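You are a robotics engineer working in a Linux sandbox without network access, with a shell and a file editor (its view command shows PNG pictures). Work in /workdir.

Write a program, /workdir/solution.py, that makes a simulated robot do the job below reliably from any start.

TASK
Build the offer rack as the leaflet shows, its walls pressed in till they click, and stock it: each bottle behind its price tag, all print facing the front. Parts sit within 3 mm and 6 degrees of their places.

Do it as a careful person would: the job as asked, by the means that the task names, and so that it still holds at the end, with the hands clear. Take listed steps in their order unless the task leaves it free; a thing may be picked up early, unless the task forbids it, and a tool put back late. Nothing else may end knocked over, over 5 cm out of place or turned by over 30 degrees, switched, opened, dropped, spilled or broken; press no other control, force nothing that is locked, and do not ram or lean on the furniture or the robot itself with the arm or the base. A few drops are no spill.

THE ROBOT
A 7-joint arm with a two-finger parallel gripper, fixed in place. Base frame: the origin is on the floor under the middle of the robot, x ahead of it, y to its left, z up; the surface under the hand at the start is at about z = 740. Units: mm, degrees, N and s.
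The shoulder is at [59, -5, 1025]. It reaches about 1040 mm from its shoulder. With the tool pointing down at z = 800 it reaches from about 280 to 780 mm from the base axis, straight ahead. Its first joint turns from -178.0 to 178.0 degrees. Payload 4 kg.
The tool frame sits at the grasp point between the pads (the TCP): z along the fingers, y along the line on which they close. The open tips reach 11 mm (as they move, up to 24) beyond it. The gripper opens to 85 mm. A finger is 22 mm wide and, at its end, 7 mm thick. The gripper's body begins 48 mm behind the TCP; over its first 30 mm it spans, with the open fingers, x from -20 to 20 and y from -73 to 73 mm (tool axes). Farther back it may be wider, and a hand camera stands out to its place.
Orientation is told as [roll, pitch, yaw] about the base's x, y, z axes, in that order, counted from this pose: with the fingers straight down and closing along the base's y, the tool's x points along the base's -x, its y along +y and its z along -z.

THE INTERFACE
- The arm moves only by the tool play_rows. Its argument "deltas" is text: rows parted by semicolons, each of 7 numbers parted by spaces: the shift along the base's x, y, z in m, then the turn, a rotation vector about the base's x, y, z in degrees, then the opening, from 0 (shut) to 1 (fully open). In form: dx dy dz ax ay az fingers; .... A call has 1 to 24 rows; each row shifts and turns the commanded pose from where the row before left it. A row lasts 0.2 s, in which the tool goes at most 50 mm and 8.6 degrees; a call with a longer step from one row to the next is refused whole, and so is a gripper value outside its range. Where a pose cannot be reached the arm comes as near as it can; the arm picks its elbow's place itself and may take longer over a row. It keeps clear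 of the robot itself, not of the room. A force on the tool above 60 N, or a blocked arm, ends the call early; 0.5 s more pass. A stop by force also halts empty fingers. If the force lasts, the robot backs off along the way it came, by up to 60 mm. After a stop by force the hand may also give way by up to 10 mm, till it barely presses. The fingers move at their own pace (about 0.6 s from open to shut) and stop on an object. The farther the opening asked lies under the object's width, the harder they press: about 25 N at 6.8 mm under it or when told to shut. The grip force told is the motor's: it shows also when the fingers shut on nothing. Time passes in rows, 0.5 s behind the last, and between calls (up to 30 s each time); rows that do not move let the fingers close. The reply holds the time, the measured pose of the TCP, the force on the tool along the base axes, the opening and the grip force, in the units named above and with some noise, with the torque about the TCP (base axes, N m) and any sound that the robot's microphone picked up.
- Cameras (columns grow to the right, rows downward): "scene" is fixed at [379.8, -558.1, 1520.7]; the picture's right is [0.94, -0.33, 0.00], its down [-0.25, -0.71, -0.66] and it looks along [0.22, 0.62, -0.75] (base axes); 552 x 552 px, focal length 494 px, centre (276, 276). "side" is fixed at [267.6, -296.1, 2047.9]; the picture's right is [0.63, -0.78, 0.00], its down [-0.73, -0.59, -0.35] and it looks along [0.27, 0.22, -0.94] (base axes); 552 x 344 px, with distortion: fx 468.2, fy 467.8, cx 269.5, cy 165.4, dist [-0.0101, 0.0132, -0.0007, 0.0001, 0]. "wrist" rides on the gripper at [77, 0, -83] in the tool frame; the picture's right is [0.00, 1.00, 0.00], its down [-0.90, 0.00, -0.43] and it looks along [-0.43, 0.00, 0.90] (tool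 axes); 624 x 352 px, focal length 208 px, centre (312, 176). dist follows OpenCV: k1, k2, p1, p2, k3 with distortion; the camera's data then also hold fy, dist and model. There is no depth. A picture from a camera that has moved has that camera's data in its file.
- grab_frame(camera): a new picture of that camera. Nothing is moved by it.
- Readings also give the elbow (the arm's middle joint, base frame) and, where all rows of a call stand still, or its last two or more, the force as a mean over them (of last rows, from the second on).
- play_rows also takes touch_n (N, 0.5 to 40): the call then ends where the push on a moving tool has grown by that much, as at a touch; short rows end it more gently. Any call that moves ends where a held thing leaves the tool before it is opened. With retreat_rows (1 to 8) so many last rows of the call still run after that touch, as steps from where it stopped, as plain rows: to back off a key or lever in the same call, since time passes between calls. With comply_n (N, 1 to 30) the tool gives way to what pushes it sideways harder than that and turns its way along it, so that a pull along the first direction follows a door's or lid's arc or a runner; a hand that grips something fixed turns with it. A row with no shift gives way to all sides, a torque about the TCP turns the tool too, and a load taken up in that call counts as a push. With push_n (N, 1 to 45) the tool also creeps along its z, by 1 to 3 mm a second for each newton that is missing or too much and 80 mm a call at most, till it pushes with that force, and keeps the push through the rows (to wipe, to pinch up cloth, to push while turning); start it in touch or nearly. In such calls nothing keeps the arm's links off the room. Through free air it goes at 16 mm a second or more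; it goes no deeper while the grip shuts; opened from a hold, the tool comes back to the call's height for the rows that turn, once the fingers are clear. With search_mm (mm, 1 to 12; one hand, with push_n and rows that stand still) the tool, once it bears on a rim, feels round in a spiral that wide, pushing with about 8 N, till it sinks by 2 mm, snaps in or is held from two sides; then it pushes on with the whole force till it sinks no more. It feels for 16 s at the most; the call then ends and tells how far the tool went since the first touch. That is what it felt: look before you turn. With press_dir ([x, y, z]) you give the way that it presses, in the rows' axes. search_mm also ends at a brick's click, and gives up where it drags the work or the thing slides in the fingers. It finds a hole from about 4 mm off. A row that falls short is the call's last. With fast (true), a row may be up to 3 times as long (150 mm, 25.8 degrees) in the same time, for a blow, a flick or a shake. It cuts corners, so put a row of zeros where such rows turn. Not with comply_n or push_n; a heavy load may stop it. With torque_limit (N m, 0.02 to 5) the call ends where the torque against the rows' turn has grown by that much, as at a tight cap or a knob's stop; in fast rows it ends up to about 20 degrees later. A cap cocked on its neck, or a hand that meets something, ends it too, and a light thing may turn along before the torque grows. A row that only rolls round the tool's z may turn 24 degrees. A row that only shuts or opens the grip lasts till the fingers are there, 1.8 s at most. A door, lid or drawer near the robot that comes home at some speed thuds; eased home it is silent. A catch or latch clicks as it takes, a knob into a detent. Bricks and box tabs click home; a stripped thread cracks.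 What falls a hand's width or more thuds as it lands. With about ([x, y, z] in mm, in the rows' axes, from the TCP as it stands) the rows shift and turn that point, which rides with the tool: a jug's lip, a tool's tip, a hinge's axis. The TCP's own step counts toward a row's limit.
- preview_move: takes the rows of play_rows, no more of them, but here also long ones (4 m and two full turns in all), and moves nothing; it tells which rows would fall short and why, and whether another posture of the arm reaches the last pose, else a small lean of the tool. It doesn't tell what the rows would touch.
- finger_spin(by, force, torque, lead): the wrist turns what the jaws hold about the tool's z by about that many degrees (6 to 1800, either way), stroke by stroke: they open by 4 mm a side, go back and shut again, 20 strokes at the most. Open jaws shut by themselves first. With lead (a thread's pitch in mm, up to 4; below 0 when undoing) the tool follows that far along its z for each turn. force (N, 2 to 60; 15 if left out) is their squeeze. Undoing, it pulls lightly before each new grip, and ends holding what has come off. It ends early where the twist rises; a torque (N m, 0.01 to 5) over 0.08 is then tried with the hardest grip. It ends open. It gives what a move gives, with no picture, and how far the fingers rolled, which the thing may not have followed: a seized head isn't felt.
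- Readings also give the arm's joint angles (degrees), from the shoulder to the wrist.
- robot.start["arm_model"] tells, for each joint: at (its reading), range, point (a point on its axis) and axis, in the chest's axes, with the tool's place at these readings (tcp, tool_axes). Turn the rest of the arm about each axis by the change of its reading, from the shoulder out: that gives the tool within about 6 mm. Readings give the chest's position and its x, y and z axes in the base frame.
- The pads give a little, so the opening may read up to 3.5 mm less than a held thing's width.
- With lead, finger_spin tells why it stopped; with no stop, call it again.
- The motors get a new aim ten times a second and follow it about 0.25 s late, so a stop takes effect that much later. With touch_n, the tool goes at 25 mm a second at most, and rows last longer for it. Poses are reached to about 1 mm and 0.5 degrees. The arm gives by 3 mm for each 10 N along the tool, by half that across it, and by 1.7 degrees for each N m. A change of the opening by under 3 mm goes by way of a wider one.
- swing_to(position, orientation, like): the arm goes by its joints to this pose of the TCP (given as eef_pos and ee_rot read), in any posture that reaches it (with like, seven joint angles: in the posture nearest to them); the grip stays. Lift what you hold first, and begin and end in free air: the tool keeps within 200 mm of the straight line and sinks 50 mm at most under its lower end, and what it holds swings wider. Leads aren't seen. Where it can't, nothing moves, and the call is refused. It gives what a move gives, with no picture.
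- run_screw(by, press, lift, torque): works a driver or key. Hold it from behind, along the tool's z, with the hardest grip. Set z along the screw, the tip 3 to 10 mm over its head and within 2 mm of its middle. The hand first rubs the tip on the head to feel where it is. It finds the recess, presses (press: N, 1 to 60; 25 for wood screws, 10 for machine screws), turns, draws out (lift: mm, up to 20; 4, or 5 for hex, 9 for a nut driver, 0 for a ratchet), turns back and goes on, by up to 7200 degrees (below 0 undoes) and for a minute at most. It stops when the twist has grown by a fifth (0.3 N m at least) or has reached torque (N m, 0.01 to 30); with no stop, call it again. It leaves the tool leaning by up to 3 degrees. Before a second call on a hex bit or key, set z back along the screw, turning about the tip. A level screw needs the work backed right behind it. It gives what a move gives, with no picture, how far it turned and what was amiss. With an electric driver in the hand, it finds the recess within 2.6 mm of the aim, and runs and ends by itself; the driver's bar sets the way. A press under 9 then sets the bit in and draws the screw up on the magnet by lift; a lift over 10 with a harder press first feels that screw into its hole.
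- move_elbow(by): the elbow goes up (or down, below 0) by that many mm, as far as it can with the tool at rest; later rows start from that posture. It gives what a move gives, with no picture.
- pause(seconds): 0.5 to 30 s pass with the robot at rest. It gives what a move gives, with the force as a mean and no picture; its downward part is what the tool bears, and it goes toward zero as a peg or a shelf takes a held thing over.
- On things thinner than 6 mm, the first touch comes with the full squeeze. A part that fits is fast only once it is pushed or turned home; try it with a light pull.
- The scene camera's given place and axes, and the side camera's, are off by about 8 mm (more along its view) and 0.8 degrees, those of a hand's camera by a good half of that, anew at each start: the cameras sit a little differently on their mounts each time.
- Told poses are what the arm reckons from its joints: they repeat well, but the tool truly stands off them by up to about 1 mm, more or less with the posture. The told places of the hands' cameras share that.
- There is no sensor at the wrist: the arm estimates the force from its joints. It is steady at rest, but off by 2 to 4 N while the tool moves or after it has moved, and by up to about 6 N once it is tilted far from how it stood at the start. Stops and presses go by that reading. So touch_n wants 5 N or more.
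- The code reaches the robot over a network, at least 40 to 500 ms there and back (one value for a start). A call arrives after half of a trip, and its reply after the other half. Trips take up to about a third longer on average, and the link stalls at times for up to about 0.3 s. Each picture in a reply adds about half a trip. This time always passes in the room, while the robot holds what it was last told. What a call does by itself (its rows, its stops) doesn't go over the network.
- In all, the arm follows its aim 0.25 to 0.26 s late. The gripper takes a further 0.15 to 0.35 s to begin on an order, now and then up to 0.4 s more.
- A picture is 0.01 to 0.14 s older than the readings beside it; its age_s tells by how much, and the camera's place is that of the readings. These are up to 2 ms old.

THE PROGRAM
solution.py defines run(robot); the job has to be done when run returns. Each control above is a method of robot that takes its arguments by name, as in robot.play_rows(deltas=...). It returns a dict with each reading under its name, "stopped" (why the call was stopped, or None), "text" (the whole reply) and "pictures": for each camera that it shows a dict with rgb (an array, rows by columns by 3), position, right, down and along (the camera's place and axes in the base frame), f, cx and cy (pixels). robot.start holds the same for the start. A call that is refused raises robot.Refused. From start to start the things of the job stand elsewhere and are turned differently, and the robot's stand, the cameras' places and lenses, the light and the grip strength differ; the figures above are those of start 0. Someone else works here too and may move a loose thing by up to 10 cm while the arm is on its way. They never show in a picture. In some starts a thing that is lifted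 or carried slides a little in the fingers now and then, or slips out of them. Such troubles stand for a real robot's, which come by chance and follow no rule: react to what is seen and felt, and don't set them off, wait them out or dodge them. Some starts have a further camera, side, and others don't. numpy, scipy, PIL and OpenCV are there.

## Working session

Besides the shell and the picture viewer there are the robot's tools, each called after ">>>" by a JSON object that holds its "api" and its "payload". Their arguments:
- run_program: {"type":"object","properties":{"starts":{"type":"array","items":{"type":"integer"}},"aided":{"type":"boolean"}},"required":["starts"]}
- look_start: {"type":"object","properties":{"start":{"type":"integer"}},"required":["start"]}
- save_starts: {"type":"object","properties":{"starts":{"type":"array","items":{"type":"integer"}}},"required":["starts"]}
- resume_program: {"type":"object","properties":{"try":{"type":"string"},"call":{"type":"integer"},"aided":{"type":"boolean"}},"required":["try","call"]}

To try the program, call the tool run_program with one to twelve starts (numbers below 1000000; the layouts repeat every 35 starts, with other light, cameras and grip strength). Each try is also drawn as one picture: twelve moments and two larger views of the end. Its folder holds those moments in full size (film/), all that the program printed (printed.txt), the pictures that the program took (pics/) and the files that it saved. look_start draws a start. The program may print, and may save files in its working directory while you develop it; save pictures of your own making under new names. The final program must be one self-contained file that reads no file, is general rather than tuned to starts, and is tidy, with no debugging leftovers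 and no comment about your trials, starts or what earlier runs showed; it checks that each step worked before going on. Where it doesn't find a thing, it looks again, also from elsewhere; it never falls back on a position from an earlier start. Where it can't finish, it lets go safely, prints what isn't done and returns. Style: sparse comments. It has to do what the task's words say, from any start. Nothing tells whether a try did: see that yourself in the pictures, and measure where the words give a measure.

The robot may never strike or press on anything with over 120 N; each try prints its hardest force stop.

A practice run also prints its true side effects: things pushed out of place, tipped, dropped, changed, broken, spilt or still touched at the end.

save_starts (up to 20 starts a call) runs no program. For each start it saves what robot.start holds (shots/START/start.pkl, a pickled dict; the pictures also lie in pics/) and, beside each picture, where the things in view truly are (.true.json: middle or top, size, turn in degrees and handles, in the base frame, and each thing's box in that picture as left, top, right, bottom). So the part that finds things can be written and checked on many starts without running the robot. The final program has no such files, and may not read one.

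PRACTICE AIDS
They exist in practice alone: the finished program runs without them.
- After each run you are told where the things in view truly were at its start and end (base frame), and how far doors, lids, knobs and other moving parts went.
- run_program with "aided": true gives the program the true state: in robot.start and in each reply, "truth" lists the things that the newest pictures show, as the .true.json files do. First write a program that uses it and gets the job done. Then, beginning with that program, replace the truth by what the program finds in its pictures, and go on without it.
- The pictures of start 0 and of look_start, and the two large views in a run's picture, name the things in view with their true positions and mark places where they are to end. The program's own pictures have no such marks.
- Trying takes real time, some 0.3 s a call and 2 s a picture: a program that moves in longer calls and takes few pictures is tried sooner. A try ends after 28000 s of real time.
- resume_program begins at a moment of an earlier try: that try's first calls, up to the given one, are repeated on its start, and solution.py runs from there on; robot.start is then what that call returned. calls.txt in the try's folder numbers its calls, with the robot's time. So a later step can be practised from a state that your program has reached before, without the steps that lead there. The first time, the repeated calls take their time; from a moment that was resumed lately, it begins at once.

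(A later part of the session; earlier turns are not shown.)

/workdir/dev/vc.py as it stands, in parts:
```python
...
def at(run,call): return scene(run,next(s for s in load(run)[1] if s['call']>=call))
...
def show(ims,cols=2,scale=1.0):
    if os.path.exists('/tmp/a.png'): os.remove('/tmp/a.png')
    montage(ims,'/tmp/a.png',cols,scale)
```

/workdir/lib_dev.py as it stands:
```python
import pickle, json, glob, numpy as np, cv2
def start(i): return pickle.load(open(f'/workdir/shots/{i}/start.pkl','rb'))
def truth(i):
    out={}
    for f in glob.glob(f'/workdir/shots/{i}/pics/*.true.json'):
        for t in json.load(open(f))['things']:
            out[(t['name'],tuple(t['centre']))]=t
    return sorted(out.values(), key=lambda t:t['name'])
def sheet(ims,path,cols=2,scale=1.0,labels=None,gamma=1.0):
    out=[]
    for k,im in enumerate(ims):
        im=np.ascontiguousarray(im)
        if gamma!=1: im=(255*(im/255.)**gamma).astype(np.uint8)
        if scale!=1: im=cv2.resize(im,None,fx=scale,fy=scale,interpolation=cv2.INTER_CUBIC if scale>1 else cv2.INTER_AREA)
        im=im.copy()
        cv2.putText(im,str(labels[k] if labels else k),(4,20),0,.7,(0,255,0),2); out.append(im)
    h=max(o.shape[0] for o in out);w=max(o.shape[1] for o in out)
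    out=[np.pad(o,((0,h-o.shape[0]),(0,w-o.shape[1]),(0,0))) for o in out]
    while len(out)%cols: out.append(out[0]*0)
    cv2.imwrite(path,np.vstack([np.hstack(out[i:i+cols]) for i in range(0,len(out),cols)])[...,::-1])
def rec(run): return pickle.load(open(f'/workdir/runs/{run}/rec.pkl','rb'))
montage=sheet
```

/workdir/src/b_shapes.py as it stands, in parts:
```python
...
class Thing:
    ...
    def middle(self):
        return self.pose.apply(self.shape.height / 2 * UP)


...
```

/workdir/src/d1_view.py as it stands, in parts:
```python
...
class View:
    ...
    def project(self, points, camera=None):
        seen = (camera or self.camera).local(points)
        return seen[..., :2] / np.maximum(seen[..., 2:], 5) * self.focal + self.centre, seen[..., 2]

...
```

```bash
cd /workdir; sed -n 895,990p runs/015_start111/log.txt | cut -c1-230
```

```text
# confirm 2 lutein price tag at [564, 306, 770] e[1.0, -0.5, -0.0] yaw 1.3 tilt 0/0
# examined 2 lutein price tag at [564, 306, 770] e[1.0, -0.5, -0.0] yaw 1.3 tilt 0/0
# ACCEPT 6 26 True off [-0.2, -0.2, -0.0] 1.5 true ([-0.5, 0.0, 0.0], 0, 0)
686 t1505.9 swing<travel<travel<views_from<examine  [559.9, 301.0, 901.7] [0.0, -0.1, 95.0] F[0.6, 2.7, -1.7] g85.2/0.1 q[32, 44, 1, 68, -1, 68, -115]  
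687 PIC
688 t1511.2 swing<travel<travel<views_from<examine  [612.6, 390.0, 900.0] [-7.1, 20.9, -176.3] F[1.3, 2.0, -0.3] g85.2/0.0 q[38, 43, 0, 75, 8, 41, -38]  
689 PIC
# confirm 2 iron bottle at [680, 287, 804] e[0.0, -0.1, -0.5] yaw -0.8 tilt 0/0
# examined 2 iron bottle at [680, 287, 804] e[0.0, -0.1, -0.5] yaw 8.9 tilt 0/0
# ACCEPT 7 26 False off [-0.8, -1.8, -0.0] 10.3 true ([-0.4, -0.8, 0.5], 1, 0)
690 t1514.1 grip<take  [612.5, 390.0, 899.8] [-7.2, 20.9, -176.4] F[1.6, 1.9, 0.0] g49.2/0.2 q[38, 43, 0, 75, 8, 41, -38]  
691 t1522.2 swing<travel<travel<take  [675.2, 289.7, 969.1] [0.3, -30.0, -29.5] F[-0.6, 3.5, -0.6] g49.2/0.1 q[36, 45, -2, 60, 32, 65, 102]  
692 t1523.5 go<travel<travel<take  [674.8, 289.9, 894.2] [0.3, -30.0, -29.0] F[-0.2, 2.7, 0.4] g49.2/0.0 q[38, 49, 1, 67, 32, 55, 97]  
693 PIC
# confirm 3 iron bottle at [680, 287, 804] e[0.0, 0.1, -0.5] yaw 8.9 tilt 0/0
694 t1525.2 go<take  [674.9, 289.9, 893.3] [0.2, -29.9, -29.0] F[-0.7, 3.8, 0.8] g49.2/0.0 q[38, 49, 1, 67, 32, 55, 98]  
695 t1527.3 approach<take {'touch_n': 9} [674.5, 289.7, 865.6] [0.2, -29.9, -29.0] F[1.4, 3.3, 0.4] g49.2/0.2 q[38, 51, 2, 68, 33, 52, 95]  
696 t1528.9 approach<take {'touch_n': 9} [674.7, 290.0, 850.5] [0.2, -29.9, -29.0] F[0.5, 3.6, 1.5] g49.2/0.0 q[38, 52, 2, 69, 33, 51, 94]  
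697 t1530.8 grip<take  [675.3, 290.7, 852.7] [0.4, -30.0, -29.1] F[0.7, 2.3, 3.3] g37.2/37.0 q[38, 52, 2, 69, 34, 51, 94]  
# took iron bottle lean 30 cost 5.0 gap 49 foot False tipped False
698 t1532.4 resists_pull<perform<advance {'touch_n': 8} [675.1, 290.2, 856.3] [0.3, -29.9, -29.0] F[1.0, 2.8, -1.5] g37.2/36.8 q[38, 52, 2, 69, 33, 51, 95]  
699 t1534.3 perform<advance<complete {'touch_n': 8} [675.6, 289.6, 857.7] [0.0, -30.0, -39.4] F[0.6, 2.6, -2.2] g37.2/36.4 q[40, 55, 4, 60, 30, 60, 89]  
700 t1536.0 approach<put<perform<advance {'touch_n': 6} [675.8, 289.3, 852.9] [0.1, -30.0, -39.4] F[-0.8, 3.3, 0.4] g37.2/37.0 q[40, 56, 4, 61, 30, 60, 88]  stopped in row 4: touch; the commanded pose now lies on the row's line, a
701 t1537.4 grip<let_go<put<perform  [676.3, 288.8, 852.9] [0.1, -30.0, -39.4] F[-0.4, 3.6, -0.3] g47.2/0.0 q[40, 56, 4, 61, 30, 60, 88]  
702 t1538.9 withdraw<let_go<put<perform  [676.6, 289.1, 894.9] [0.2, -30.0, -39.4] F[-0.3, 4.6, -2.7] g47.2/0.1 q[39, 53, 3, 58, 30, 64, 91]  
703 t1540.5 go<travel<travel<views_from  [676.5, 288.8, 970.5] [0.1, -29.9, -39.4] F[0.2, 3.4, 1.1] g47.2/0.1 q[38, 50, 2, 51, 29, 74, 96]  
704 t1545.3 swing<travel<travel<views_from<examine  [600.8, 305.8, 922.5] [0.1, -0.1, -129.5] F[-0.3, 1.4, -0.4] g47.2/0.0 q[30, 48, 1, 55, -1, 77, 22]  
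705 t1546.7 grip<views_from<examine  [600.8, 305.8, 922.4] [0.1, -0.1, -129.5] F[-0.1, 1.5, -0.3] g85.2/0.1 q[30, 48, 1, 55, -1, 77, 22]  
706 PIC
707 t1551.3 swing<travel<travel<views_from<examine  [611.8, 244.7, 923.5] [0.1, -29.8, -39.3] F[0.6, 4.4, -1.7] g85.2/0.0 q[38, 41, -1, 78, 35, 60, 84]  
708 PIC
# confirm 2 iron bottle at [681, 284, 804] e[0.3, 0.4, -0.5] yaw 9.7 tilt 0/0
# label unread 2
709 t1555.3 swing<travel<travel<views_from<examine  [706.6, 361.4, 923.2] [0.1, -30.2, -39.4] F[0.3, 2.5, 0.0] g85.2/0.1 q[41, 66, -2, 25, 32, 84, 97]  
710 PIC
# confirm 3 iron bottle at [682, 285, 804] e[0.5, 0.6, -0.5] yaw -0.7 tilt 0/0
# label unread 3
711 t1557.5 go<travel<travel<views_from  [672.8, 343.1, 999.7] [0.2, -30.1, -39.3] F[1.6, 4.1, -0.7] g85.2/0.0 q[41, 55, -2, 34, 32, 86, 97]  
712 t1569.1 swing<travel<travel<views_from<examine  [559.4, 298.5, 978.1] [0.1, -0.2, 95.7] F[0.0, 1.5, -1.8] g85.2/0.2 q[32, 40, 2, 60, -2, 80, -114]  
713 t1570.5 go<travel<travel<views_from  [559.6, 298.3, 902.3] [0.1, -0.2, 95.7] F[-0.4, 1.0, -1.1] g85.2/0.1 q[32, 44, 2, 68, -2, 68, -114]  
714 PIC
# confirm 4 iron bottle at [681, 284, 804] e[0.4, 0.3, -0.5] yaw -1.6 tilt 0/0
# label unread 4
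715 t1572.9 go<travel<travel<views_from  [559.2, 298.0, 978.3] [0.0, -0.2, 95.7] F[1.5, 1.9, 0.2] g85.2/0.0 q[32, 40, 3, 60, -2, 79, -114]  
716 t1585.4 swing<travel<travel<views_from<examine  [630.8, 248.6, 980.3] [0.0, -0.2, -39.5] F[-0.1, 2.4, -1.0] g85.2/0.0 q[23, 47, -1, 47, 1, 86, 117]  
717 t1586.6 go<travel<travel<views_from  [631.0, 248.6, 941.3] [0.0, -0.1, -39.5] F[0.5, 2.6, 0.0] g85.2/0.0 q[23, 48, -2, 52, 1, 80, 116]  
718 PIC
# confirm 5 iron bottle at [681, 284, 804] e[0.3, 0.3, -0.5] yaw -1.2 tilt 0/0
# label unread 5
# examined 5 iron bottle at [681, 284, 804] e[0.3, 0.3, -0.5] yaw -1.6 tilt 0/0
# ACCEPT 7 27 False off [1.1, 1.9, -0.0] -11.4 true ([1.3, 1.9, 0.5], -10, 0)
# MISHAP in advance the iron bottle cannot be reached
719 t1591.5 withdraw<recover<complete  [631.2, 248.6, 967.3] [0.1, -0.2, -39.5] F[0.2, 2.1, -0.6] g85.2/0.0 q[23, 47, -2, 49, 1, 84, 116]  
720 t1594.4 swing<travel<travel<views_from<survey  [430.2, 131.6, 1060.3] [0.0, 0.0, -10.9] F[0.8, 2.5, -0.7] g85.2/0.1 q[19, 12, -1, 90, 0, 78, 150]  
721 PIC
722 t1597.3 swing<travel<travel<views_from<survey  [301.0, 334.5, 1060.0] [-0.1, 0.0, 20.0] F[-0.2, 0.4, -1.8] g85.2/0.0 q[52, 14, -3, 87, 1, 78, 145]  
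723 PIC
724 t1601.8 swing<travel<travel<views_from<survey  [436.3, -109.3, 1060.1] [0.3, 0.1, -41.8] F[0.8, 2.4, -0.5] g85.2/0.1 q[-15, 12, 2, 91, -1, 78, 155]  
725 PIC
726 t1610.9 swing<travel<travel<views_from<survey  [686.2, -72.0, 1069.6] [0.1, 11.9, 173.9] F[0.4, 1.5, 0.5] g85.2/0.2 q[-6, 37, 2, 51, -2, 80, 2]  
727 PIC
728 t1613.5 swing<travel<travel<views_from<survey  [656.0, 213.6, 1070.2] [0.3, 11.9, -162.2] F[0.2, 2.1, -1.1] g85.2/0.0 q[20, 37, -1, 50, 1, 81, -2]  
729 PIC
730 t1616.1 swing<travel<travel<views_from<survey  [512.3, 462.0, 1069.2] [0.2, 11.8, -138.1] F[1.3, 1.6, -2.2] g85.2/0.2 q[46, 40, -1, 46, 2, 83, -4]  
731 PIC
# label unread 6
# found 6 missing [] 
#   leaflet unseen 
#   plinth at [636, 285, 751] e[0.7, -0.4, -0.0] yaw -0.3 tilt 0/0 
#   leaflet unseen 
#   iron bottle at [681, 284, 804] e[0.3, 0.1, -0.5] yaw -5.2 tilt 0/0
732 t1623.2 swing<travel<travel<views_from<examine  [605.1, 315.9, 922.1] [-0.3, 0.0, -137.9] F[-0.7, 3.8, -1.7] g85.2/0.0 q[29, 50, -1, 52, 1, 78, 12]  
733 PIC
734 t1631.5 swing<travel<travel<views_from<examine  [563.1, 315.6, 902.1] [-0.3, 0.0, 87.1] F[-0.1, 1.4, -1.3] g85.2/0.1 q[33, 45, 3, 66, -2, 69, -124]  
735 PIC
# confirm 2 iron bottle at [681, 284, 804] e[0.3, 0.3, -0.5] yaw -5.2 tilt 0/0
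# label unread 2
736 t1642.4 swing<travel<travel<views_from<examine  [604.8, 252.9, 987.2] [0.1, 0.0, -93.0] F[0.0, 0.9, -1.1] g85.2/0.0 q[24, 43, -1, 53, 1, 84, 62]  
737 PIC
# confirm 3 iron bottle at [681, 285, 804] e[0.2, 0.6, -0.5] yaw 5.4 tilt 0/0
# label unread 3
738 t1650.9 swing<travel<travel<views_from<examine  [601.8, 259.5, 986.9] [0.0, 0.1, 132.1] F[0.8, 2.5, -0.1] g85.2/0.0 q[26, 43, 2, 53, -1, 84, -73]  
739 PIC
# confirm 4 iron bottle at [681, 284, 804] e[0.2, 0.4, -0.5] yaw 6.0 tilt 0/0
# label unread 4
740 t1659.3 swing<travel<travel<views_from<examine  [560.6, 265.3, 902.2] [0.0, -0.2, -93.1] F[1.2, 2.1, -0.2] g85.2/0.1 q[28, 42, 0, 72, 0, 66, 59]  
741 PIC
# confirm 5 iron bottle at [681, 285, 804] e[0.3, 0.6, -0.5] yaw 9.1 tilt 0/0
# label unread 5
# examined 5 iron bottle at [681, 285, 804] e[0.3, 0.6, -0.5] yaw 8.0 tilt 0/0
# ACCEPT 7 27 True off [0.8, 0.7, -0.0] -1.8 true ([1.3, 1.9, 0.5], -10, 0)
742 t1661.5 go<travel<travel<views_from  [518.3, 302.3, 902.0] [0.1, -0.3, -93.1] F[2.3, 2.2, -0.5] g85.2/0.0 q[33, 40, -1, 77, 1, 64, 53]  
743 PIC
744 t1668.1 swing<travel<travel<views_from<examine  [546.3, 410.9, 892.9] [-6.0, -21.4, 43.2] F[0.1, 0.7, -0.1] g85.2/0.1 q[31, 41, -21, 85, 32, 39, 155]  
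745 PIC
# confirm 2 iron bottle at [640, 322, 804] e[-0.2, 0.6, -0.5] yaw -3.4 tilt 0/0
```

```bash
cd /workdir; grep -h '# ACCEPT' runs/01[2345]_*/log.txt | grep -E 'ACCEPT (7|8|9|10) ' | cut -c1-130 | head -150
```

```text
# ACCEPT 7 1 True off [-0.7, 0.4, -0.0] 2.7 true ([-0.5, 0.4, 0.5], 2, 0)
# ACCEPT 8 1 True off [0.5, -0.8, -0.0] -1.0 true ([0.6, 0.3, 0.5], -1, 0)
# ACCEPT 9 1 True off [-0.2, -1.1, -0.0] -1.1 true ([-0.8, -0.8, 0.5], 0, 0)
# ACCEPT 10 1 True off [0.8, -0.6, -0.0] -0.4 true ([0.5, 0.1, 0.5], 0, 0)
# ACCEPT 7 26 True off [-0.2, -0.1, -0.0] -0.6 true ([-0.5, 0.4, 0.5], 2, 0)
# ACCEPT 8 26 True off [0.9, -0.3, -0.0] -0.7 true ([0.6, 0.3, 0.5], -1, 0)
# ACCEPT 9 26 True off [-0.3, -1.3, -0.0] 1.2 true ([-0.8, -0.8, 0.5], 0, 0)
# ACCEPT 10 26 True off [0.3, -0.4, -0.0] 0.1 true ([0.5, 0.1, 0.5], 0, 0)
# ACCEPT 7 1 True off [0.5, 1.6, -0.0] 2.0 true ([0.1, 1.5, 0.5], 3, 0)
# ACCEPT 8 1 False off [2.3, 1.2, -0.0] -10.4 true ([2.3, 2.0, 0.5], -9, 0)
# ACCEPT 8 2 True off [0.5, -0.3, -0.0] -0.7 true ([0.6, 0.6, 0.5], 1, 0)
# ACCEPT 9 1 False off [68.9, 148.4, -0.2] -1.1 true ([145.2, -79.0, -39.5], -153, 90)
# ACCEPT 7 1 False off [-1.2, 1.7, 0.0] 0.7 true ([-1.2, 2.5, 0.5], 1, 0)
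# ACCEPT 7 2 True off [0.1, 0.4, 0.0] 0.3 true ([0.6, 1.3, 0.5], 1, 0)
# ACCEPT 8 1 True off [-0.4, 1.2, 0.0] -0.5 true ([-0.9, 2.1, 0.5], -1, 0)
# ACCEPT 9 1 True off [-0.9, 1.3, 0.0] 1.4 true ([-0.9, 1.3, 0.5], 1, 0)
# ACCEPT 10 1 True off [0.3, 1.1, 0.0] 0.4 true ([-0.6, 0.8, 0.5], 1, 0)
# ACCEPT 7 26 True off [-0.9, 1.1, -0.0] 0.6 true ([0.6, 1.3, 0.5], 1, 0)
# ACCEPT 8 26 True off [-0.6, 1.5, -0.0] -0.6 true ([-0.9, 2.1, 0.5], -1, 0)
# ACCEPT 9 26 True off [-1.1, 0.9, -0.0] -0.8 true ([-0.9, 1.3, 0.5], 1, 0)
# ACCEPT 10 26 True off [0.2, 0.9, -0.0] 1.0 true ([-0.6, 0.8, 0.5], 1, 0)
# ACCEPT 7 1 True off [0.4, -0.0, -0.0] -1.6 true ([1.7, 0.1, 0.5], 0, 0)
# ACCEPT 8 1 False off [-2.9, 2.6, 0.0] 0.8 true ([-3.2, 2.7, 0.5], -2, 0)
# ACCEPT 8 2 True off [0.3, -0.3, -0.0] -3.1 true ([0.8, -0.9, 0.5], -2, 0)
# ACCEPT 9 1 False off [1.6, -1.4, 0.0] -0.1 true ([1.8, -1.2, 0.5], 0, 0)
# ACCEPT 9 2 True off [-0.2, 1.0, 0.0] -1.0 true ([0.2, 0.4, 0.5], 0, 0)
# ACCEPT 10 1 False off [2.7, 1.4, 0.0] 0.6 true ([3.2, 1.2, 0.5], -1, 0)
# ACCEPT 10 2 True off [-0.8, 0.1, 0.0] 1.2 true ([-0.3, 0.4, 0.5], -1, 0)
# ACCEPT 7 26 True off [0.6, -0.2, -0.0] -1.7 true ([1.7, 0.1, 0.5], 0, 0)
# ACCEPT 8 26 True off [0.1, -0.4, -0.0] -3.3 true ([0.8, -0.9, 0.5], -2, 0)
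# ACCEPT 9 26 True off [-0.7, 0.7, -0.0] 2.2 true ([0.2, 0.4, 0.5], 0, 0)
# ACCEPT 10 26 True off [-0.7, 0.2, -0.0] 0.9 true ([-0.3, 0.4, 0.5], -1, 0)
# ACCEPT 7 1 True off [-1.3, -0.3, -0.0] 2.1 true ([-1.1, -0.4, 0.5], 2, 0)
# ACCEPT 8 1 True off [-1.1, -0.0, -0.0] -1.0 true ([-1.1, 0.5, 0.5], -1, 0)
# ACCEPT 9 1 True off [-0.9, -0.8, -0.0] 0.7 true ([-0.9, -0.7, 0.5], 2, 0)
# ACCEPT 10 1 False off [-2.0, 0.4, -0.0] -7.1 true ([-2.9, 0.5, 0.5], -6, 0)
# ACCEPT 10 2 True off [-0.7, -0.8, -0.0] 0.2 true ([-0.9, 0.1, 0.5], 1, 0)
# ACCEPT 7 26 True off [-0.9, -0.6, -0.0] -3.4 true ([-1.1, -0.4, 0.5], 2, 0)
# ACCEPT 8 26 True off [-0.8, 0.0, -0.0] -2.1 true ([-1.1, 0.5, 0.5], -1, 0)
# ACCEPT 9 26 True off [-1.5, -0.4, -0.0] 0.7 true ([-0.9, -0.7, 0.5], 2, 0)
# ACCEPT 10 26 True off [-1.4, -0.9, -0.0] 1.0 true ([-0.9, 0.1, 0.5], 1, 0)
# ACCEPT 7 1 True off [-1.1, -0.9, 0.0] 0.4 true ([-0.4, -0.8, 0.5], 1, 0)
# ACCEPT 8 1 False off [-2.1, 0.4, -0.0] -3.2 true ([-2.3, 1.5, 0.5], -1, 0)
# ACCEPT 8 2 False off [-2.4, 0.9, 0.0] -0.3 true ([-3.0, 0.9, 0.5], 3, 0)
# ACCEPT 8 3 False off [-2.9, 0.2, -0.0] -0.0 true ([-3.0, 0.9, 0.5], 3, 0)
# ACCEPT 8 4 False off [-2.7, -0.9, -0.0] 0.2 true ([-2.4, 0.1, 0.5], 3, 0)
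# ACCEPT 8 5 True off [-1.3, -0.4, -0.0] -0.2 true ([-1.6, 0.7, 0.5], 3, 0)
# ACCEPT 9 1 False off [-1.5, -1.6, -0.0] -0.3 true ([-1.9, -1.9, 0.5], 1, 0)
# ACCEPT 9 2 True off [-0.1, 0.8, -0.0] 0.6 true ([-0.2, 0.8, 0.5], 1, 0)
# ACCEPT 10 1 True off [-1.4, -0.0, -0.0] 1.0 true ([-1.0, 0.1, 0.5], 1, 0)
# ACCEPT 7 26 False off [-0.8, -1.8, -0.0] 10.3 true ([-0.4, -0.8, 0.5], 1, 0)
# ACCEPT 7 27 False off [1.1, 1.9, -0.0] -11.4 true ([1.3, 1.9, 0.5], -10, 0)
# ACCEPT 7 27 True off [0.8, 0.7, -0.0] -1.8 true ([1.3, 1.9, 0.5], -10, 0)
# ACCEPT 8 26 True off [-1.8, -0.8, -0.0] 2.5 true ([-1.6, 0.7, 0.5], 3, 0)
# ACCEPT 9 26 True off [-0.2, 0.2, -0.0] 1.2 true ([-0.2, 0.8, 0.5], 1, 0)
# ACCEPT 10 26 True off [-0.9, -0.4, -0.0] 0.2 true ([-1.0, 0.1, 0.5], 1, 0)
# ACCEPT 7 1 False off [-0.5, 2.0, 0.0] 1.4 true ([-0.5, 2.2, 0.5], 1, 0)
# ACCEPT 7 2 True off [0.9, 0.1, -0.0] -0.5 true ([1.1, 0.7, 0.5], 0, 0)
# ACCEPT 8 1 False off [-2.6, -0.4, 0.0] 0.6 true ([-2.9, 0.7, 0.5], 1, 0)
# ACCEPT 8 2 True off [0.6, 0.4, -0.0] -0.3 true ([0.5, 1.8, 0.5], 0, 0)
# ACCEPT 9 1 True off [0.0, 1.0, -0.0] 2.7 true ([0.6, 1.6, 0.5], 2, 0)
# ACCEPT 10 1 True off [-0.1, 0.4, -0.0] -1.2 true ([-0.5, 0.8, 0.5], 0, 0)
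# ACCEPT 7 26 True off [1.1, -0.6, -0.0] -3.0 true ([1.1, 0.7, 0.5], 0, 0)
# ACCEPT 8 26 True off [0.5, 0.4, -0.0] 0.6 true ([0.5, 1.8, 0.5], 0, 0)
# ACCEPT 9 26 True off [0.0, 0.5, -0.0] -0.1 true ([0.6, 1.6, 0.5], 2, 0)
# ACCEPT 10 26 True off [-0.3, 0.5, -0.0] -0.6 true ([-0.5, 0.8, 0.5], 0, 0)
```

```bash
cd /workdir; n=$(grep -n 'ACCEPT 8 1 False' runs/015_start111/log.txt | head -1 | cut -d: -f1); sed -n "$((n-22)),$((n+75))p" runs/015_start111/log.txt | grep -v -E 'views_from|PIC' | cut -c1-200
```

```text
480 t1027.2 grip<take  [559.6, 57.0, 828.4] [0.1, 0.0, -170.2] F[0.9, 3.7, -0.9] g46.8/0.1 q[8, 40, 2, 92, -1, 48, 4]  
481 t1029.2 grip<take  [559.6, 57.0, 828.6] [0.2, 0.0, -170.2] F[0.9, 3.7, -0.6] g38.0/36.7 q[8, 40, 2, 92, -1, 48, 4]  
# took iron bottle lean 0 cost 0.0 gap 60 foot False tipped False
482 t1030.8 withdraw<perform<advance  [559.1, 57.1, 870.5] [0.1, 0.0, -170.2] F[0.8, 1.1, -1.9] g38.0/37.3 q[8, 36, 2, 90, -1, 54, 4]  
483 t1033.3 go<travel<travel<carry_to  [559.1, 56.5, 1098.0] [0.1, 0.0, -170.2] F[-1.1, 1.2, -1.7] g38.0/36.9 q[8, 26, 2, 62, -1, 91, 4]  
484 t1039.6 swing<travel<travel<carry_to<perform  [589.9, 313.7, 1096.4] [-0.1, 0.1, -39.4] F[-1.2, 2.5, -0.9] g38.0/37.1 q[30, 50, -4, 19, 3, 111, 109]  
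485 t1041.4 go<travel<travel<carry_to  [622.1, 333.0, 944.7] [0.0, 0.1, -39.4] F[-0.5, 1.7, -1.0] g38.0/36.3 q[30, 54, -1, 39, 1, 87, 110]  
# confirm 1 plinth at [636, 285, 751] e[0.8, 0.2, 0.0] yaw -0.2 tilt 0/0
487 t1043.0 go<carry_to<perform<advance  [639.2, 320.3, 944.0] [-0.1, -0.1, -39.3] F[-0.2, 1.6, -1.4] g38.0/36.8 q[29, 56, -1, 36, 1, 88, 112]  
488 t1047.6 approach<put<perform<advance {'touch_n': 6} [639.3, 320.0, 871.8] [0.0, 0.0, -39.3] F[0.8, 1.4, 0.2] g38.0/36.5 q[28, 58, -2, 45, 1, 77, 111]  
489 t1049.4 approach<put<perform<advance {'touch_n': 6} [639.2, 320.6, 856.1] [0.0, 0.0, -39.3] F[0.9, 2.0, -0.2] g38.0/36.5 q[28, 58, -2, 46, 2, 75, 111]  
490 t1050.9 approach<put<perform<advance {'touch_n': 6} [639.5, 320.9, 850.7] [0.0, 0.0, -39.3] F[-0.9, 2.3, 1.4] g38.0/37.0 q[28, 59, -2, 47, 2, 75, 111]  stopped in row 4: touch; the commanded pose 
491 t1052.1 grip<let_go<put<perform  [639.5, 320.9, 850.6] [-0.1, 0.0, -39.3] F[-0.9, 2.1, 1.2] g47.6/0.0 q[28, 59, -2, 47, 2, 75, 111]  
492 t1053.7 withdraw<let_go<put<perform  [639.2, 320.8, 893.5] [0.0, -0.1, -39.3] F[0.5, 1.3, -0.8] g47.6/0.1 q[28, 57, -2, 43, 2, 80, 111]  
# confirm 2 iron bottle at [641, 321, 804] e[-0.1, -0.3, -0.5] yaw 0.8 tilt 0/0
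# examined 2 iron bottle at [641, 321, 804] e[-0.1, -0.3, -0.5] yaw -2.3 tilt 0/0
# ACCEPT 8 1 False off [-2.1, 0.4, -0.0] -3.2 true ([-2.3, 1.5, 0.5], -1, 0)
498 t1067.9 grip<take  [531.0, 377.1, 902.3] [0.2, 0.0, -129.2] F[0.5, 2.8, 0.4] g60.4/0.1 q[38, 47, -1, 62, 1, 71, 12]  
499 t1073.7 swing<travel<travel<take  [640.7, 320.6, 892.4] [-0.1, 0.0, -42.4] F[-0.2, 3.3, 0.6] g60.4/0.1 q[28, 57, -1, 42, 1, 81, 108]  
# confirm 3 iron bottle at [641, 322, 804] e[-0.2, 0.6, -0.5] yaw -2.3 tilt 0/0
501 t1075.4 go<take  [640.5, 322.1, 892.6] [-0.1, 0.0, -42.4] F[-0.6, 2.5, 0.1] g60.4/0.1 q[28, 57, -1, 42, 1, 81, 108]  
502 t1077.6 approach<take {'touch_n': 9} [640.8, 321.8, 865.2] [-0.1, 0.0, -42.5] F[0.9, 1.6, 0.3] g60.4/0.0 q[28, 58, -2, 45, 1, 77, 108]  
503 t1079.1 approach<take {'touch_n': 9} [640.1, 321.1, 850.4] [-0.1, 0.0, -42.5] F[0.9, 2.7, 0.7] g60.4/0.0 q[28, 59, -2, 46, 2, 75, 108]  
504 t1080.5 grip<take  [640.1, 321.2, 850.5] [-0.1, 0.0, -42.4] F[0.9, 2.6, 0.4] g47.2/0.1 q[28, 59, -2, 46, 2, 75, 108]  
505 t1082.4 grip<take  [640.2, 321.2, 850.9] [0.0, -0.1, -42.4] F[0.7, 2.3, -0.2] g38.0/36.7 q[28, 59, -2, 46, 2, 75, 108]  
# took iron bottle lean 0 cost 0.2 gap 60 foot False tipped False
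506 t1083.9 resists_pull<perform<advance {'touch_n': 8} [641.1, 321.5, 856.0] [0.0, -0.1, -42.5] F[0.7, 2.7, -0.7] g38.0/36.5 q[28, 59, -2, 46, 2, 76, 108]  
507 t1085.1 perform<advance<complete {'touch_n': 8} [639.4, 319.3, 857.2] [0.1, -0.1, -39.1] F[0.5, 2.4, -1.7] g38.0/36.5 q[28, 58, -2, 47, 2, 75, 111]  
508 t1086.8 approach<put<perform<advance {'touch_n': 6} [639.8, 319.5, 850.9] [0.0, -0.1, -39.1] F[-0.6, 0.5, 0.0] g38.0/36.4 q[28, 59, -3, 47, 2, 74, 111]  stopped in row 5: touch; the commanded pose
509 t1088.2 grip<let_go<put<perform  [639.9, 319.5, 850.9] [0.0, -0.1, -39.1] F[0.0, 1.2, -0.6] g47.2/0.1 q[28, 59, -3, 47, 2, 74, 111]  
510 t1089.8 withdraw<let_go<put<perform  [639.6, 319.4, 893.1] [0.1, -0.1, -39.1] F[1.9, 2.4, -3.0] g47.2/0.0 q[28, 57, -3, 43, 2, 80, 111]  
# confirm 2 iron bottle at [641, 321, 804] e[0.5, -1.3, -0.5] yaw -3.2 tilt 0/0
# examined 2 iron bottle at [641, 321, 804] e[0.5, -1.3, -0.5] yaw -3.5 tilt 0/0
# ACCEPT 8 2 False off [-2.4, 0.9, 0.0] -0.3 true ([-3.0, 0.9, 0.5], 3, 0)
516 t1105.8 grip<take  [530.3, 375.7, 902.1] [0.2, 0.0, -128.9] F[1.6, 3.1, -0.5] g60.4/0.0 q[39, 46, 1, 63, 0, 71, 13]  
517 t1111.8 swing<travel<travel<take  [641.8, 320.5, 893.0] [-0.1, 0.0, -39.5] F[0.5, 1.6, -1.0] g60.4/0.1 q[28, 58, -3, 42, 3, 81, 111]  
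# confirm 3 iron bottle at [641, 322, 804] e[0.4, -0.1, -0.5] yaw -3.5 tilt 0/0
519 t1113.4 go<take  [641.6, 322.1, 893.0] [-0.1, 0.0, -39.4] F[0.8, 1.5, -0.5] g60.4/0.1 q[28, 58, -3, 41, 3, 81, 110]  
520 t1115.6 approach<take {'touch_n': 9} [641.8, 322.2, 865.7] [-0.1, 0.0, -39.4] F[0.4, 2.3, 0.2] g60.4/0.1 q[28, 59, -1, 44, 1, 78, 111]  
521 t1117.2 approach<take {'touch_n': 9} [641.4, 321.5, 850.3] [-0.2, 0.0, -39.5] F[-0.2, 1.6, -0.1] g60.4/0.1 q[28, 59, -1, 46, 1, 75, 111]  
522 t1118.6 grip<take  [641.4, 321.5, 850.5] [-0.1, 0.0, -39.5] F[-0.1, 1.6, 0.0] g47.2/0.1 q[28, 59, -1, 46, 1, 75, 111]  
523 t1120.6 grip<take  [641.4, 321.5, 850.6] [-0.1, 0.0, -39.5] F[-0.5, 2.0, 0.3] g37.6/36.6 q[28, 59, -1, 46, 1, 75, 111]  
# took iron bottle lean 0 cost 0.1 gap 60 foot False tipped False
524 t1122.2 resists_pull<perform<advance {'touch_n': 8} [640.7, 321.3, 856.8] [-0.2, 0.0, -39.5] F[-0.2, 1.8, -0.7] g37.6/37.2 q[28, 59, -1, 45, 1, 76, 111]  
525 t1123.4 perform<advance<complete {'touch_n': 8} [639.5, 319.5, 856.8] [-0.1, 0.0, -39.5] F[-0.9, 2.5, 0.5] g37.6/37.2 q[28, 58, -2, 46, 1, 76, 111]  
526 t1125.1 approach<put<perform<advance {'touch_n': 6} [639.8, 319.8, 850.8] [-0.2, 0.0, -39.5] F[-0.6, 1.9, 0.2] g37.6/37.3 q[28, 59, -2, 46, 1, 75, 111]  stopped in row 5: touch; the commanded pose
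527 t1126.8 grip<let_go<put<perform  [639.8, 319.8, 850.8] [-0.2, 0.0, -39.5] F[0.1, 2.2, 0.1] g47.6/0.1 q[28, 59, -2, 46, 1, 75, 111]  
528 t1128.3 withdraw<let_go<put<perform  [639.3, 319.5, 893.0] [-0.1, 0.0, -39.5] F[-1.2, 3.5, -2.7] g47.6/0.1 q[28, 57, -2, 43, 2, 81, 111]  
# confirm 2 iron bottle at [641, 321, 804] e[0.5, -0.6, -0.5] yaw -3.3 tilt 0/0
# examined 2 iron bottle at [641, 321, 804] e[0.5, -0.6, -0.5] yaw -3.1 tilt 0/0
# ACCEPT 8 3 False off [-2.9, 0.2, -0.0] -0.0 true ([-3.0, 0.9, 0.5], 3, 0)
534 t1143.1 grip<take  [530.9, 376.4, 902.0] [0.1, 0.0, -129.7] F[-0.5, 3.5, 0.9] g60.4/0.1 q[39, 47, 1, 62, -1, 71, 12]  
535 t1149.1 swing<travel<travel<take  [641.9, 321.2, 892.6] [0.0, -0.1, -39.3] F[-1.1, 2.1, -1.5] g60.4/0.1 q[28, 57, -3, 42, 2, 81, 111]  
# confirm 3 iron bottle at [641, 322, 804] e[0.4, -0.2, -0.5] yaw -3.1 tilt 0/0
537 t1150.8 go<take  [641.2, 322.1, 892.7] [-0.1, -0.1, -39.3] F[0.3, 2.2, -1.6] g60.4/0.1 q[28, 57, -3, 42, 2, 81, 111]  
538 t1153.0 approach<take {'touch_n': 9} [641.1, 321.9, 864.9] [-0.1, -0.1, -39.3] F[1.1, 3.3, -0.2] g60.4/0.0 q[28, 58, -3, 45, 2, 77, 111]  
539 t1154.6 approach<take {'touch_n': 9} [641.3, 322.1, 850.3] [-0.1, -0.1, -39.3] F[0.3, 2.0, -1.2] g60.4/0.1 q[28, 59, -3, 46, 3, 75, 110]  
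540 t1156.0 grip<take  [641.3, 322.1, 850.4] [-0.1, -0.1, -39.3] F[0.6, 1.8, -1.6] g47.2/0.1 q[28, 59, -3, 46, 3, 75, 110]  
541 t1157.8 grip<take  [641.1, 321.9, 850.7] [-0.1, -0.2, -39.3] F[1.0, 1.6, -1.6] g37.6/36.8 q[28, 59, -3, 46, 3, 75, 110]  
# took iron bottle lean 0 cost 0.1 gap 60 foot False tipped False
542 t1159.5 resists_pull<perform<advance {'touch_n': 8} [641.2, 322.0, 856.4] [-0.1, -0.1, -39.3] F[1.5, 0.7, -3.5] g37.6/36.9 q[28, 59, -3, 45, 3, 76, 110]  
543 t1160.6 perform<advance<complete {'touch_n': 8} [638.8, 320.0, 856.7] [-0.1, -0.2, -39.3] F[1.1, 1.5, -1.8] g37.6/36.8 q[28, 58, -3, 46, 3, 75, 110]  
544 t1162.3 approach<put<perform<advance {'touch_n': 6} [639.1, 320.3, 850.6] [-0.1, -0.1, -39.3] F[-0.7, 2.6, -0.5] g37.6/37.7 q[28, 59, -3, 47, 3, 75, 110]  stopped in row 4: touch; the commanded po
545 t1163.6 grip<let_go<put<perform  [639.1, 320.3, 850.6] [-0.1, -0.1, -39.3] F[-0.4, 2.7, -0.7] g47.6/0.1 q[28, 59, -3, 47, 3, 75, 110]  
546 t1165.2 withdraw<let_go<put<perform  [639.1, 320.1, 892.5] [-0.1, -0.1, -39.3] F[1.8, 0.3, -1.5] g47.6/0.0 q[28, 57, -3, 43, 3, 80, 110]  
# confirm 2 iron bottle at [640, 322, 804] e[0.3, 0.1, -0.5] yaw -3.1 tilt 0/0
# examined 2 iron bottle at [640, 322, 804] e[0.3, 0.1, -0.5] yaw -3.0 tilt 0/0
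# ACCEPT 8 4 False off [-2.7, -0.9, -0.0] 0.2 true ([-2.4, 0.1, 0.5], 3, 0)
552 t1179.7 grip<take  [530.6, 376.6, 901.7] [0.0, 0.0, -129.3] F[0.8, 3.0, 0.2] g60.4/0.0 q[38, 47, -1, 62, 1, 71, 12]  
553 t1185.7 swing<travel<travel<take  [640.5, 321.6, 893.3] [-0.1, -0.1, -39.1] F[-0.2, 3.3, -0.3] g60.4/0.0 q[28, 57, -3, 42, 3, 81, 111]  
# confirm 3 iron bottle at [640, 322, 804] e[0.1, 0.3, -0.5] yaw -3.0 tilt 0/0
555 t1187.4 go<take  [640.4, 321.8, 893.4] [-0.1, -0.1, -39.1] F[0.1, 3.2, 0.0] g60.4/0.1 q[28, 57, -3, 42, 3, 81, 111]  
556 t1189.6 approach<take {'touch_n': 9} [640.5, 321.9, 865.7] [-0.1, -0.1, -39.1] F[0.3, 2.9, 0.4] g60.4/0.1 q[28, 58, -3, 45, 3, 77, 111]  
```

```bash
cd /workdir; cat > dev/x1.py <<'E'
exec(open('/workdir/dev/vc.py').read())
w,views,th,held=at('015_start111',690)
ims=[]
for v in views:
    u,_=v.project(th.middle[None]);x,y=u[0].astype(int)
    im=(255*(v.rgb/255)**.7).astype('u1');im=np.pad(im,((100,100),(100,100),(0,0)))[y+20:y+180,x+20:x+180]
    ims.append(cv2.resize(im,None,fx=4,fy=4,interpolation=cv2.INTER_CUBIC))
show(ims)
E
python3 dev/x1.py
```

```text
(no output)
```

View /tmp/a.png

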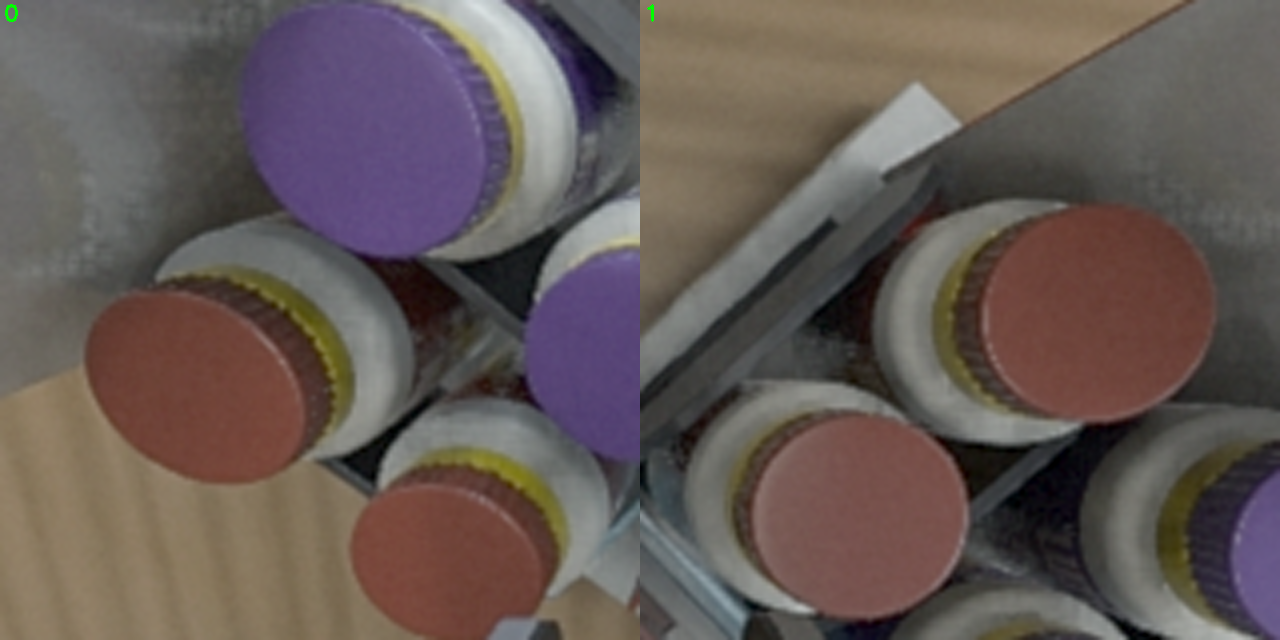

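```bash
cd /workdir; ls runs/015_start111; cat runs/015_start111/printed.txt | tail -20; grep -n -E 'DROP|let_go|thud|slipped' runs/015_start111/log.txt | grep -v withdraw | cut -c1-170 | tail -32
```

```text
calls.txt
film
film.png
log.txt
pics
printed.txt
rec2.pkl
snap.pkl
solution.py
the divider did not go into its place
something is in the way of the divider
something is in the way of the divider
something is in the way of the divider
the iron bottle slipped out of the fingers
solution.py:1836: UserWarning: Gimbal lock detected. Setting third angle to zero since it is not possible to uniquely determine all angles.
  self.swing(path[k - 1], path[k], into[0] if k == len(path) - 1 else None)
the iron bottle slipped out of the fingers
the iron bottle slipped out of the fingers
the iron bottle cannot be reached
The rack is built and stocked.
offs 1.3/0 0.5/0 2.4/-10 1.8/3 1.0/1 1.1/1 walls 0.5 real 1802 cpu 107 pics 159
80:44 t122.7 grip<let_go<put<perform  [683.2, 243.4, 922.6] [0.0, 8.1, -129.4] F[0.8, 1.9, -0.5] g14.0/0.1 q[19, 50, 0, 52, -4, 71, 32]  
116:75 t190.1 grip<let_go<put<perform  [576.6, 287.6, 792.5] [0.3, 31.9, -129.4] F[1.4, 0.9, -0.3] g14.0/0.1 q[17, 44, -6, 107, -86, 11, 113]  
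151:105 t256.5 grip<let_go<put<perform  [630.0, 289.7, 799.9] [0.1, -7.8, -39.2] F[-0.5, 2.2, -1.1] g14.0/0.0 q[30, 56, -1, 63, 10, 58, 105]  
183:132 t308.2 grip<let_go<put<perform  [667.7, 334.6, 800.1] [0.0, -8.1, -39.3] F[-1.2, 3.8, -0.9] g14.0/0.0 q[32, 65, -1, 44, 9, 69, 105]  
202:# DROP divider play_rows row 0 of 6 hold lean 8 from [550.0, 547.0, 740.0]
233:175 t383.8 grip<let_go<put_away<recover  [535.3, 546.9, 824.7] [-0.1, -8.1, 0.2] F[-1.2, 2.6, 1.2] g16.8/0.2 q[51, 67, -3, 33, 9, 75, 126]  
287:212 t460.3 grip<let_go<put<perform  [593.1, 243.9, 799.6] [0.0, -8.0, -39.1] F[-0.2, 3.8, -0.7] g14.0/0.0 q[28, 50, -1, 78, 10, 50, 106]  
320:240 t506.4 grip<let_go<put<perform  [596.2, 346.2, 791.2] [0.1, -8.1, -129.3] F[0.2, 1.8, -1.4] g8.0/0.0 q[34, 65, 2, 44, 1, 79, 17]  
360:272 t559.3 grip<let_go<put<perform  [558.5, 300.0, 791.3] [0.1, -8.1, -128.9] F[0.6, 1.3, -1.6] g8.0/0.1 q[32, 57, -1, 64, 4, 67, 17]  
389:# DROP iron bottle play_rows row 2 of 8 hold lean 30 from [730.0, 0.0, 781.0]
390:294 t603.2 go<travel<travel<carry_to  [726.5, 4.2, 1098.8] [0.2, -30.1, -38.3] F[-0.1, 3.4, -0.2] g0.0/29.6 q[15, 34, 10, 57, 16, 68, 131] thud 
391:# MISHAP in advance the iron bottle slipped out of the fingers
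441:330 t678.8 grip<let_go<put<perform  [675.6, 290.9, 852.7] [-0.1, -30.0, -39.0] F[-1.1, 5.1, 0.0] g47.6/0.0 q[38, 56, 0, 61, 34, 61, 87]  
491:# DROP iron bottle swing_to row 2 of 8 hold lean 90 from [658.0, 54.0, 998.0]
492:370 t762.6 swing<travel<travel<stand<perform  [645.1, 24.1, 1009.4] [-0.2, -0.1, 123.1] F[0.9, 3.3, -0.5] g0.0/29.6 q[2, 40, 0, 55, 0, 85, -59] thud, thud 
493:# MISHAP in advance the iron bottle slipped out of the fingers
545:410 t878.6 grip<let_go<stand<perform  [560.2, 31.2, 830.9] [0.0, 50.0, 90.1] F[0.0, 6.3, -0.7] g53.2/0.0 q[28, 56, 1, 80, 44, 77, -141]  
568:# DROP iron bottle swing_to row 3 of 9 hold lean 10 from [561.0, 23.0, 1009.0]
569:429 t917.9 swing<travel<travel<carry_to<perform  [580.1, 122.9, 1099.1] [0.1, -10.1, -108.5] F[-1.5, 3.3, -0.7] g0.0/29.4 q[17, 37, -2, 45, 10, 104, 54] thud 
570:# MISHAP in advance the iron bottle slipped out of the fingers
618:465 t1001.7 grip<let_go<stand<perform  [555.7, 70.1, 823.4] [-0.1, 79.9, 109.9] F[-0.2, 6.7, 1.1] g52.8/0.0 q[51, 72, 15, 85, 56, 80, -152]  
649:491 t1052.1 grip<let_go<put<perform  [639.5, 320.9, 850.6] [-0.1, 0.0, -39.3] F[-0.9, 2.1, 1.2] g47.6/0.0 q[28, 59, -2, 47, 2, 75, 111]  
672:509 t1088.2 grip<let_go<put<perform  [639.9, 319.5, 850.9] [0.0, -0.1, -39.1] F[0.0, 1.2, -0.6] g47.2/0.1 q[28, 59, -3, 47, 2, 74, 111]  
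695:527 t1126.8 grip<let_go<put<perform  [639.8, 319.8, 850.8] [-0.2, 0.0, -39.5] F[0.1, 2.2, 0.1] g47.6/0.1 q[28, 59, -2, 46, 1, 75, 111]  
718:545 t1163.6 grip<let_go<put<perform  [639.1, 320.3, 850.6] [-0.1, -0.1, -39.3] F[-0.4, 2.7, -0.7] g47.6/0.1 q[28, 59, -3, 47, 3, 75, 110]  
741:563 t1200.2 grip<let_go<put<perform  [639.1, 320.7, 851.0] [-0.1, -0.1, -39.1] F[1.2, 1.8, -0.1] g47.2/0.2 q[28, 59, -2, 47, 2, 75, 111]  
777:592 t1275.9 grip<let_go<stand<perform  [560.0, -25.9, 828.8] [0.1, 0.0, -95.0] F[0.4, 2.2, -0.2] g53.2/0.1 q[-4, 40, -2, 93, 1, 48, 87]  
808:618 t1334.7 grip<let_go<put<perform  [638.0, 245.8, 852.7] [0.2, -29.9, -39.3] F[1.8, 3.5, -1.1] g46.8/0.1 q[38, 49, 2, 77, 36, 52, 82]  
831:636 t1364.5 grip<let_go<put<perform  [637.7, 245.0, 852.4] [-0.1, -30.2, -39.3] F[1.6, 4.5, 0.6] g46.8/0.0 q[38, 49, 2, 77, 36, 53, 82]  
874:671 t1465.6 grip<let_go<put<perform  [600.2, 274.2, 851.0] [0.1, -10.0, 5.9] F[1.5, 2.6, -0.1] g47.6/0.1 q[27, 44, -2, 79, 8, 48, 152]  
918:701 t1537.4 grip<let_go<put<perform  [676.3, 288.8, 852.9] [0.1, -30.0, -39.4] F[-0.4, 3.6, -0.3] g47.2/0.0 q[40, 56, 4, 61, 30, 60, 88]  
```

```bash
cd /workdir; for r in runs/01[1-5]_*; do awk -v r=$r '/# took header/{on=1} on&&/insert/{print r, $0} /# took (front|div|iron|lut)/{on=0}' $r/log.txt; done | sed 's/runs\///; s/<insert<put<perform<advance//; s/<insert<put<perform//; s/ q\[[^]]*\]//' | grep -v -E 'approach.*[0-9]  +$' | cut -c1-260 | head -90
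```

```text
013_start101 42 t119.0 approach<insert<put<advance {'touch_n': 7} [428.1, 177.7, 922.6] [0.0, 7.8, 105.2] F[-1.5, -0.1, 2.1] g2.8/23.4 snap stopped in row 5: touch; the commanded pose now lies on the row's line, as far along as the tool got
013_start102 46 t126.8 approach<insert<put<advance {'touch_n': 7} [576.4, 200.7, 923.5] [0.0, 24.0, 179.8] F[0.5, -3.1, 2.1] g2.7/21.4 snap stopped in row 5: touch; the commanded pose now lies on the row's line, as far along as the tool got
013_start103 43 t120.1 approach<insert<put<advance {'touch_n': 7} [476.5, 232.2, 921.1] [-0.1, 0.0, -88.2] F[-0.9, 0.4, -0.3] g2.7/15.8 snap stopped in row 5: touch; the commanded pose now lies on the row's line, as far along as the tool got
013_start104 42 t97.0 approach<insert<put<advance {'touch_n': 7} [588.9, 343.3, 923.4] [-0.1, 23.9, -37.1] F[-1.7, -2.2, 0.7] g2.9/35.0 snap stopped in row 5: touch; the commanded pose now lies on the row's line, as far along as the tool got
013_start105 43 t111.0 approach<insert<put<advance {'touch_n': 7} [565.8, 20.0, 922.7] [0.1, 7.9, -99.7] F[-1.4, 1.9, 1.5] g2.7/32.1 snap stopped in row 5: touch; the commanded pose now lies on the row's line, as far along as the tool got
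013_start106 44 t126.5 approach<insert<put<advance {'touch_n': 7} [631.7, 394.0, 923.7] [0.2, -7.7, -2.9] F[1.1, 0.8, 6.1] g2.9/29.3 snap 
015_start107 56 t150.1 approach {'touch_n': 7} [475.8, 344.5, 952.0] [-0.2, 0.2, 78.0] F[1.8, 3.4, 5.1] g2.6/37.5 snap 
015_start107 57 t151.3 approach {'touch_n': 7} [475.8, 344.5, 952.0] [-0.1, 0.2, 78.0] F[1.5, 2.0, -0.5] g2.6/38.1  stopped in row 3: touch; the commanded pose now lies on the row's line, as far along as the tool got
015_start107 124 t298.8 approach {'touch_n': 7} [473.8, 340.2, 936.3] [0.0, -7.6, 78.0] F[1.1, 0.4, 1.3] g2.6/37.5  stopped in row 3: touch; the commanded pose now lies on the row's line, as far along as the tool got
015_start107 125 t316.1 press {'push_n': 14, 'search_mm': 4} [471.8, 339.1, 934.1] [-0.7, -7.9, 79.0] F[2.0, -0.2, 8.1] g2.6/37.2  
015_start107 126 t317.7 press {'push_n': 2} [470.7, 338.4, 934.6] [-0.8, -8.1, 79.1] F[1.9, -0.1, 1.2] g2.6/38.1  
015_start107 127 t319.2 resists_pull {'touch_n': 8} [469.3, 338.2, 939.9] [0.3, -8.1, 79.4] F[-1.2, 0.1, -0.6] g2.6/38.1  
015_start108 134 t346.8 approach {'touch_n': 7} [560.2, 316.8, 930.3] [-0.1, 0.1, 6.2] F[0.4, -0.7, -1.7] g2.9/17.3  stopped in row 4: touch; the commanded pose now lies on the row's line, as far along as the tool got
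015_start108 135 t351.2 press {'push_n': 14, 'search_mm': 4} [559.3, 314.9, 921.5] [0.3, -0.4, 6.1] F[1.4, -0.3, -0.9] g2.9/17.4 snap stopped in row 5: it sank and bears again, or is held from two sides
015_start109 43 t112.8 approach {'touch_n': 7} [515.4, 304.7, 933.0] [-0.1, 31.9, 110.2] F[0.9, 0.3, 1.5] g2.9/34.2  stopped in row 4: touch; the commanded pose now lies on the row's line, as far along as the tool got
015_start109 44 t130.0 press {'push_n': 14, 'search_mm': 4} [515.1, 300.9, 929.0] [-0.5, 31.3, 110.0] F[2.4, 0.4, 4.9] g2.9/34.4  
015_start109 45 t131.7 press {'push_n': 2} [515.2, 298.4, 929.7] [-0.5, 32.1, 109.9] F[3.7, -0.3, 2.0] g3.2/34.2  
015_start109 46 t133.1 resists_pull {'touch_n': 8} [514.7, 298.9, 935.0] [0.0, 32.1, 110.2] F[0.9, 2.0, 0.4] g2.9/33.7  
015_start109 91 t240.9 approach {'touch_n': 7} [518.6, 297.0, 921.8] [0.0, -0.1, 110.1] F[-1.8, -2.6, 1.0] g2.9/33.4 snap stopped in row 5: touch; the commanded pose now lies on the row's line, as far along as the tool got
015_start110 42 t106.0 approach {'touch_n': 7} [423.4, 121.1, 921.7] [0.1, 0.1, 102.4] F[-0.3, 2.0, -0.9] g2.7/19.8 snap stopped in row 5: touch; the commanded pose now lies on the row's line, as far along as the tool got
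015_start111 43 t121.1 approach {'touch_n': 7} [682.3, 242.8, 922.6] [0.1, 8.3, -129.4] F[-0.9, 1.8, 0.3] g2.8/31.9 snap stopped in row 5: touch; the commanded pose now lies on the row's line, as far along as the tool got
015_start112 45 t111.2 approach {'touch_n': 7} [573.4, 241.7, 922.5] [-0.2, 40.1, 143.5] F[3.7, 2.6, 1.8] g2.7/21.1 snap stopped in row 5: touch; the commanded pose now lies on the row's line, as far along as the tool got
015_start113 42 t111.9 approach {'touch_n': 7} [428.2, 380.8, 923.0] [0.1, -15.9, -164.3] F[1.1, -1.1, 0.6] g2.8/17.2 snap stopped in row 5: touch; the commanded pose now lies on the row's line, as far along as the tool got
```

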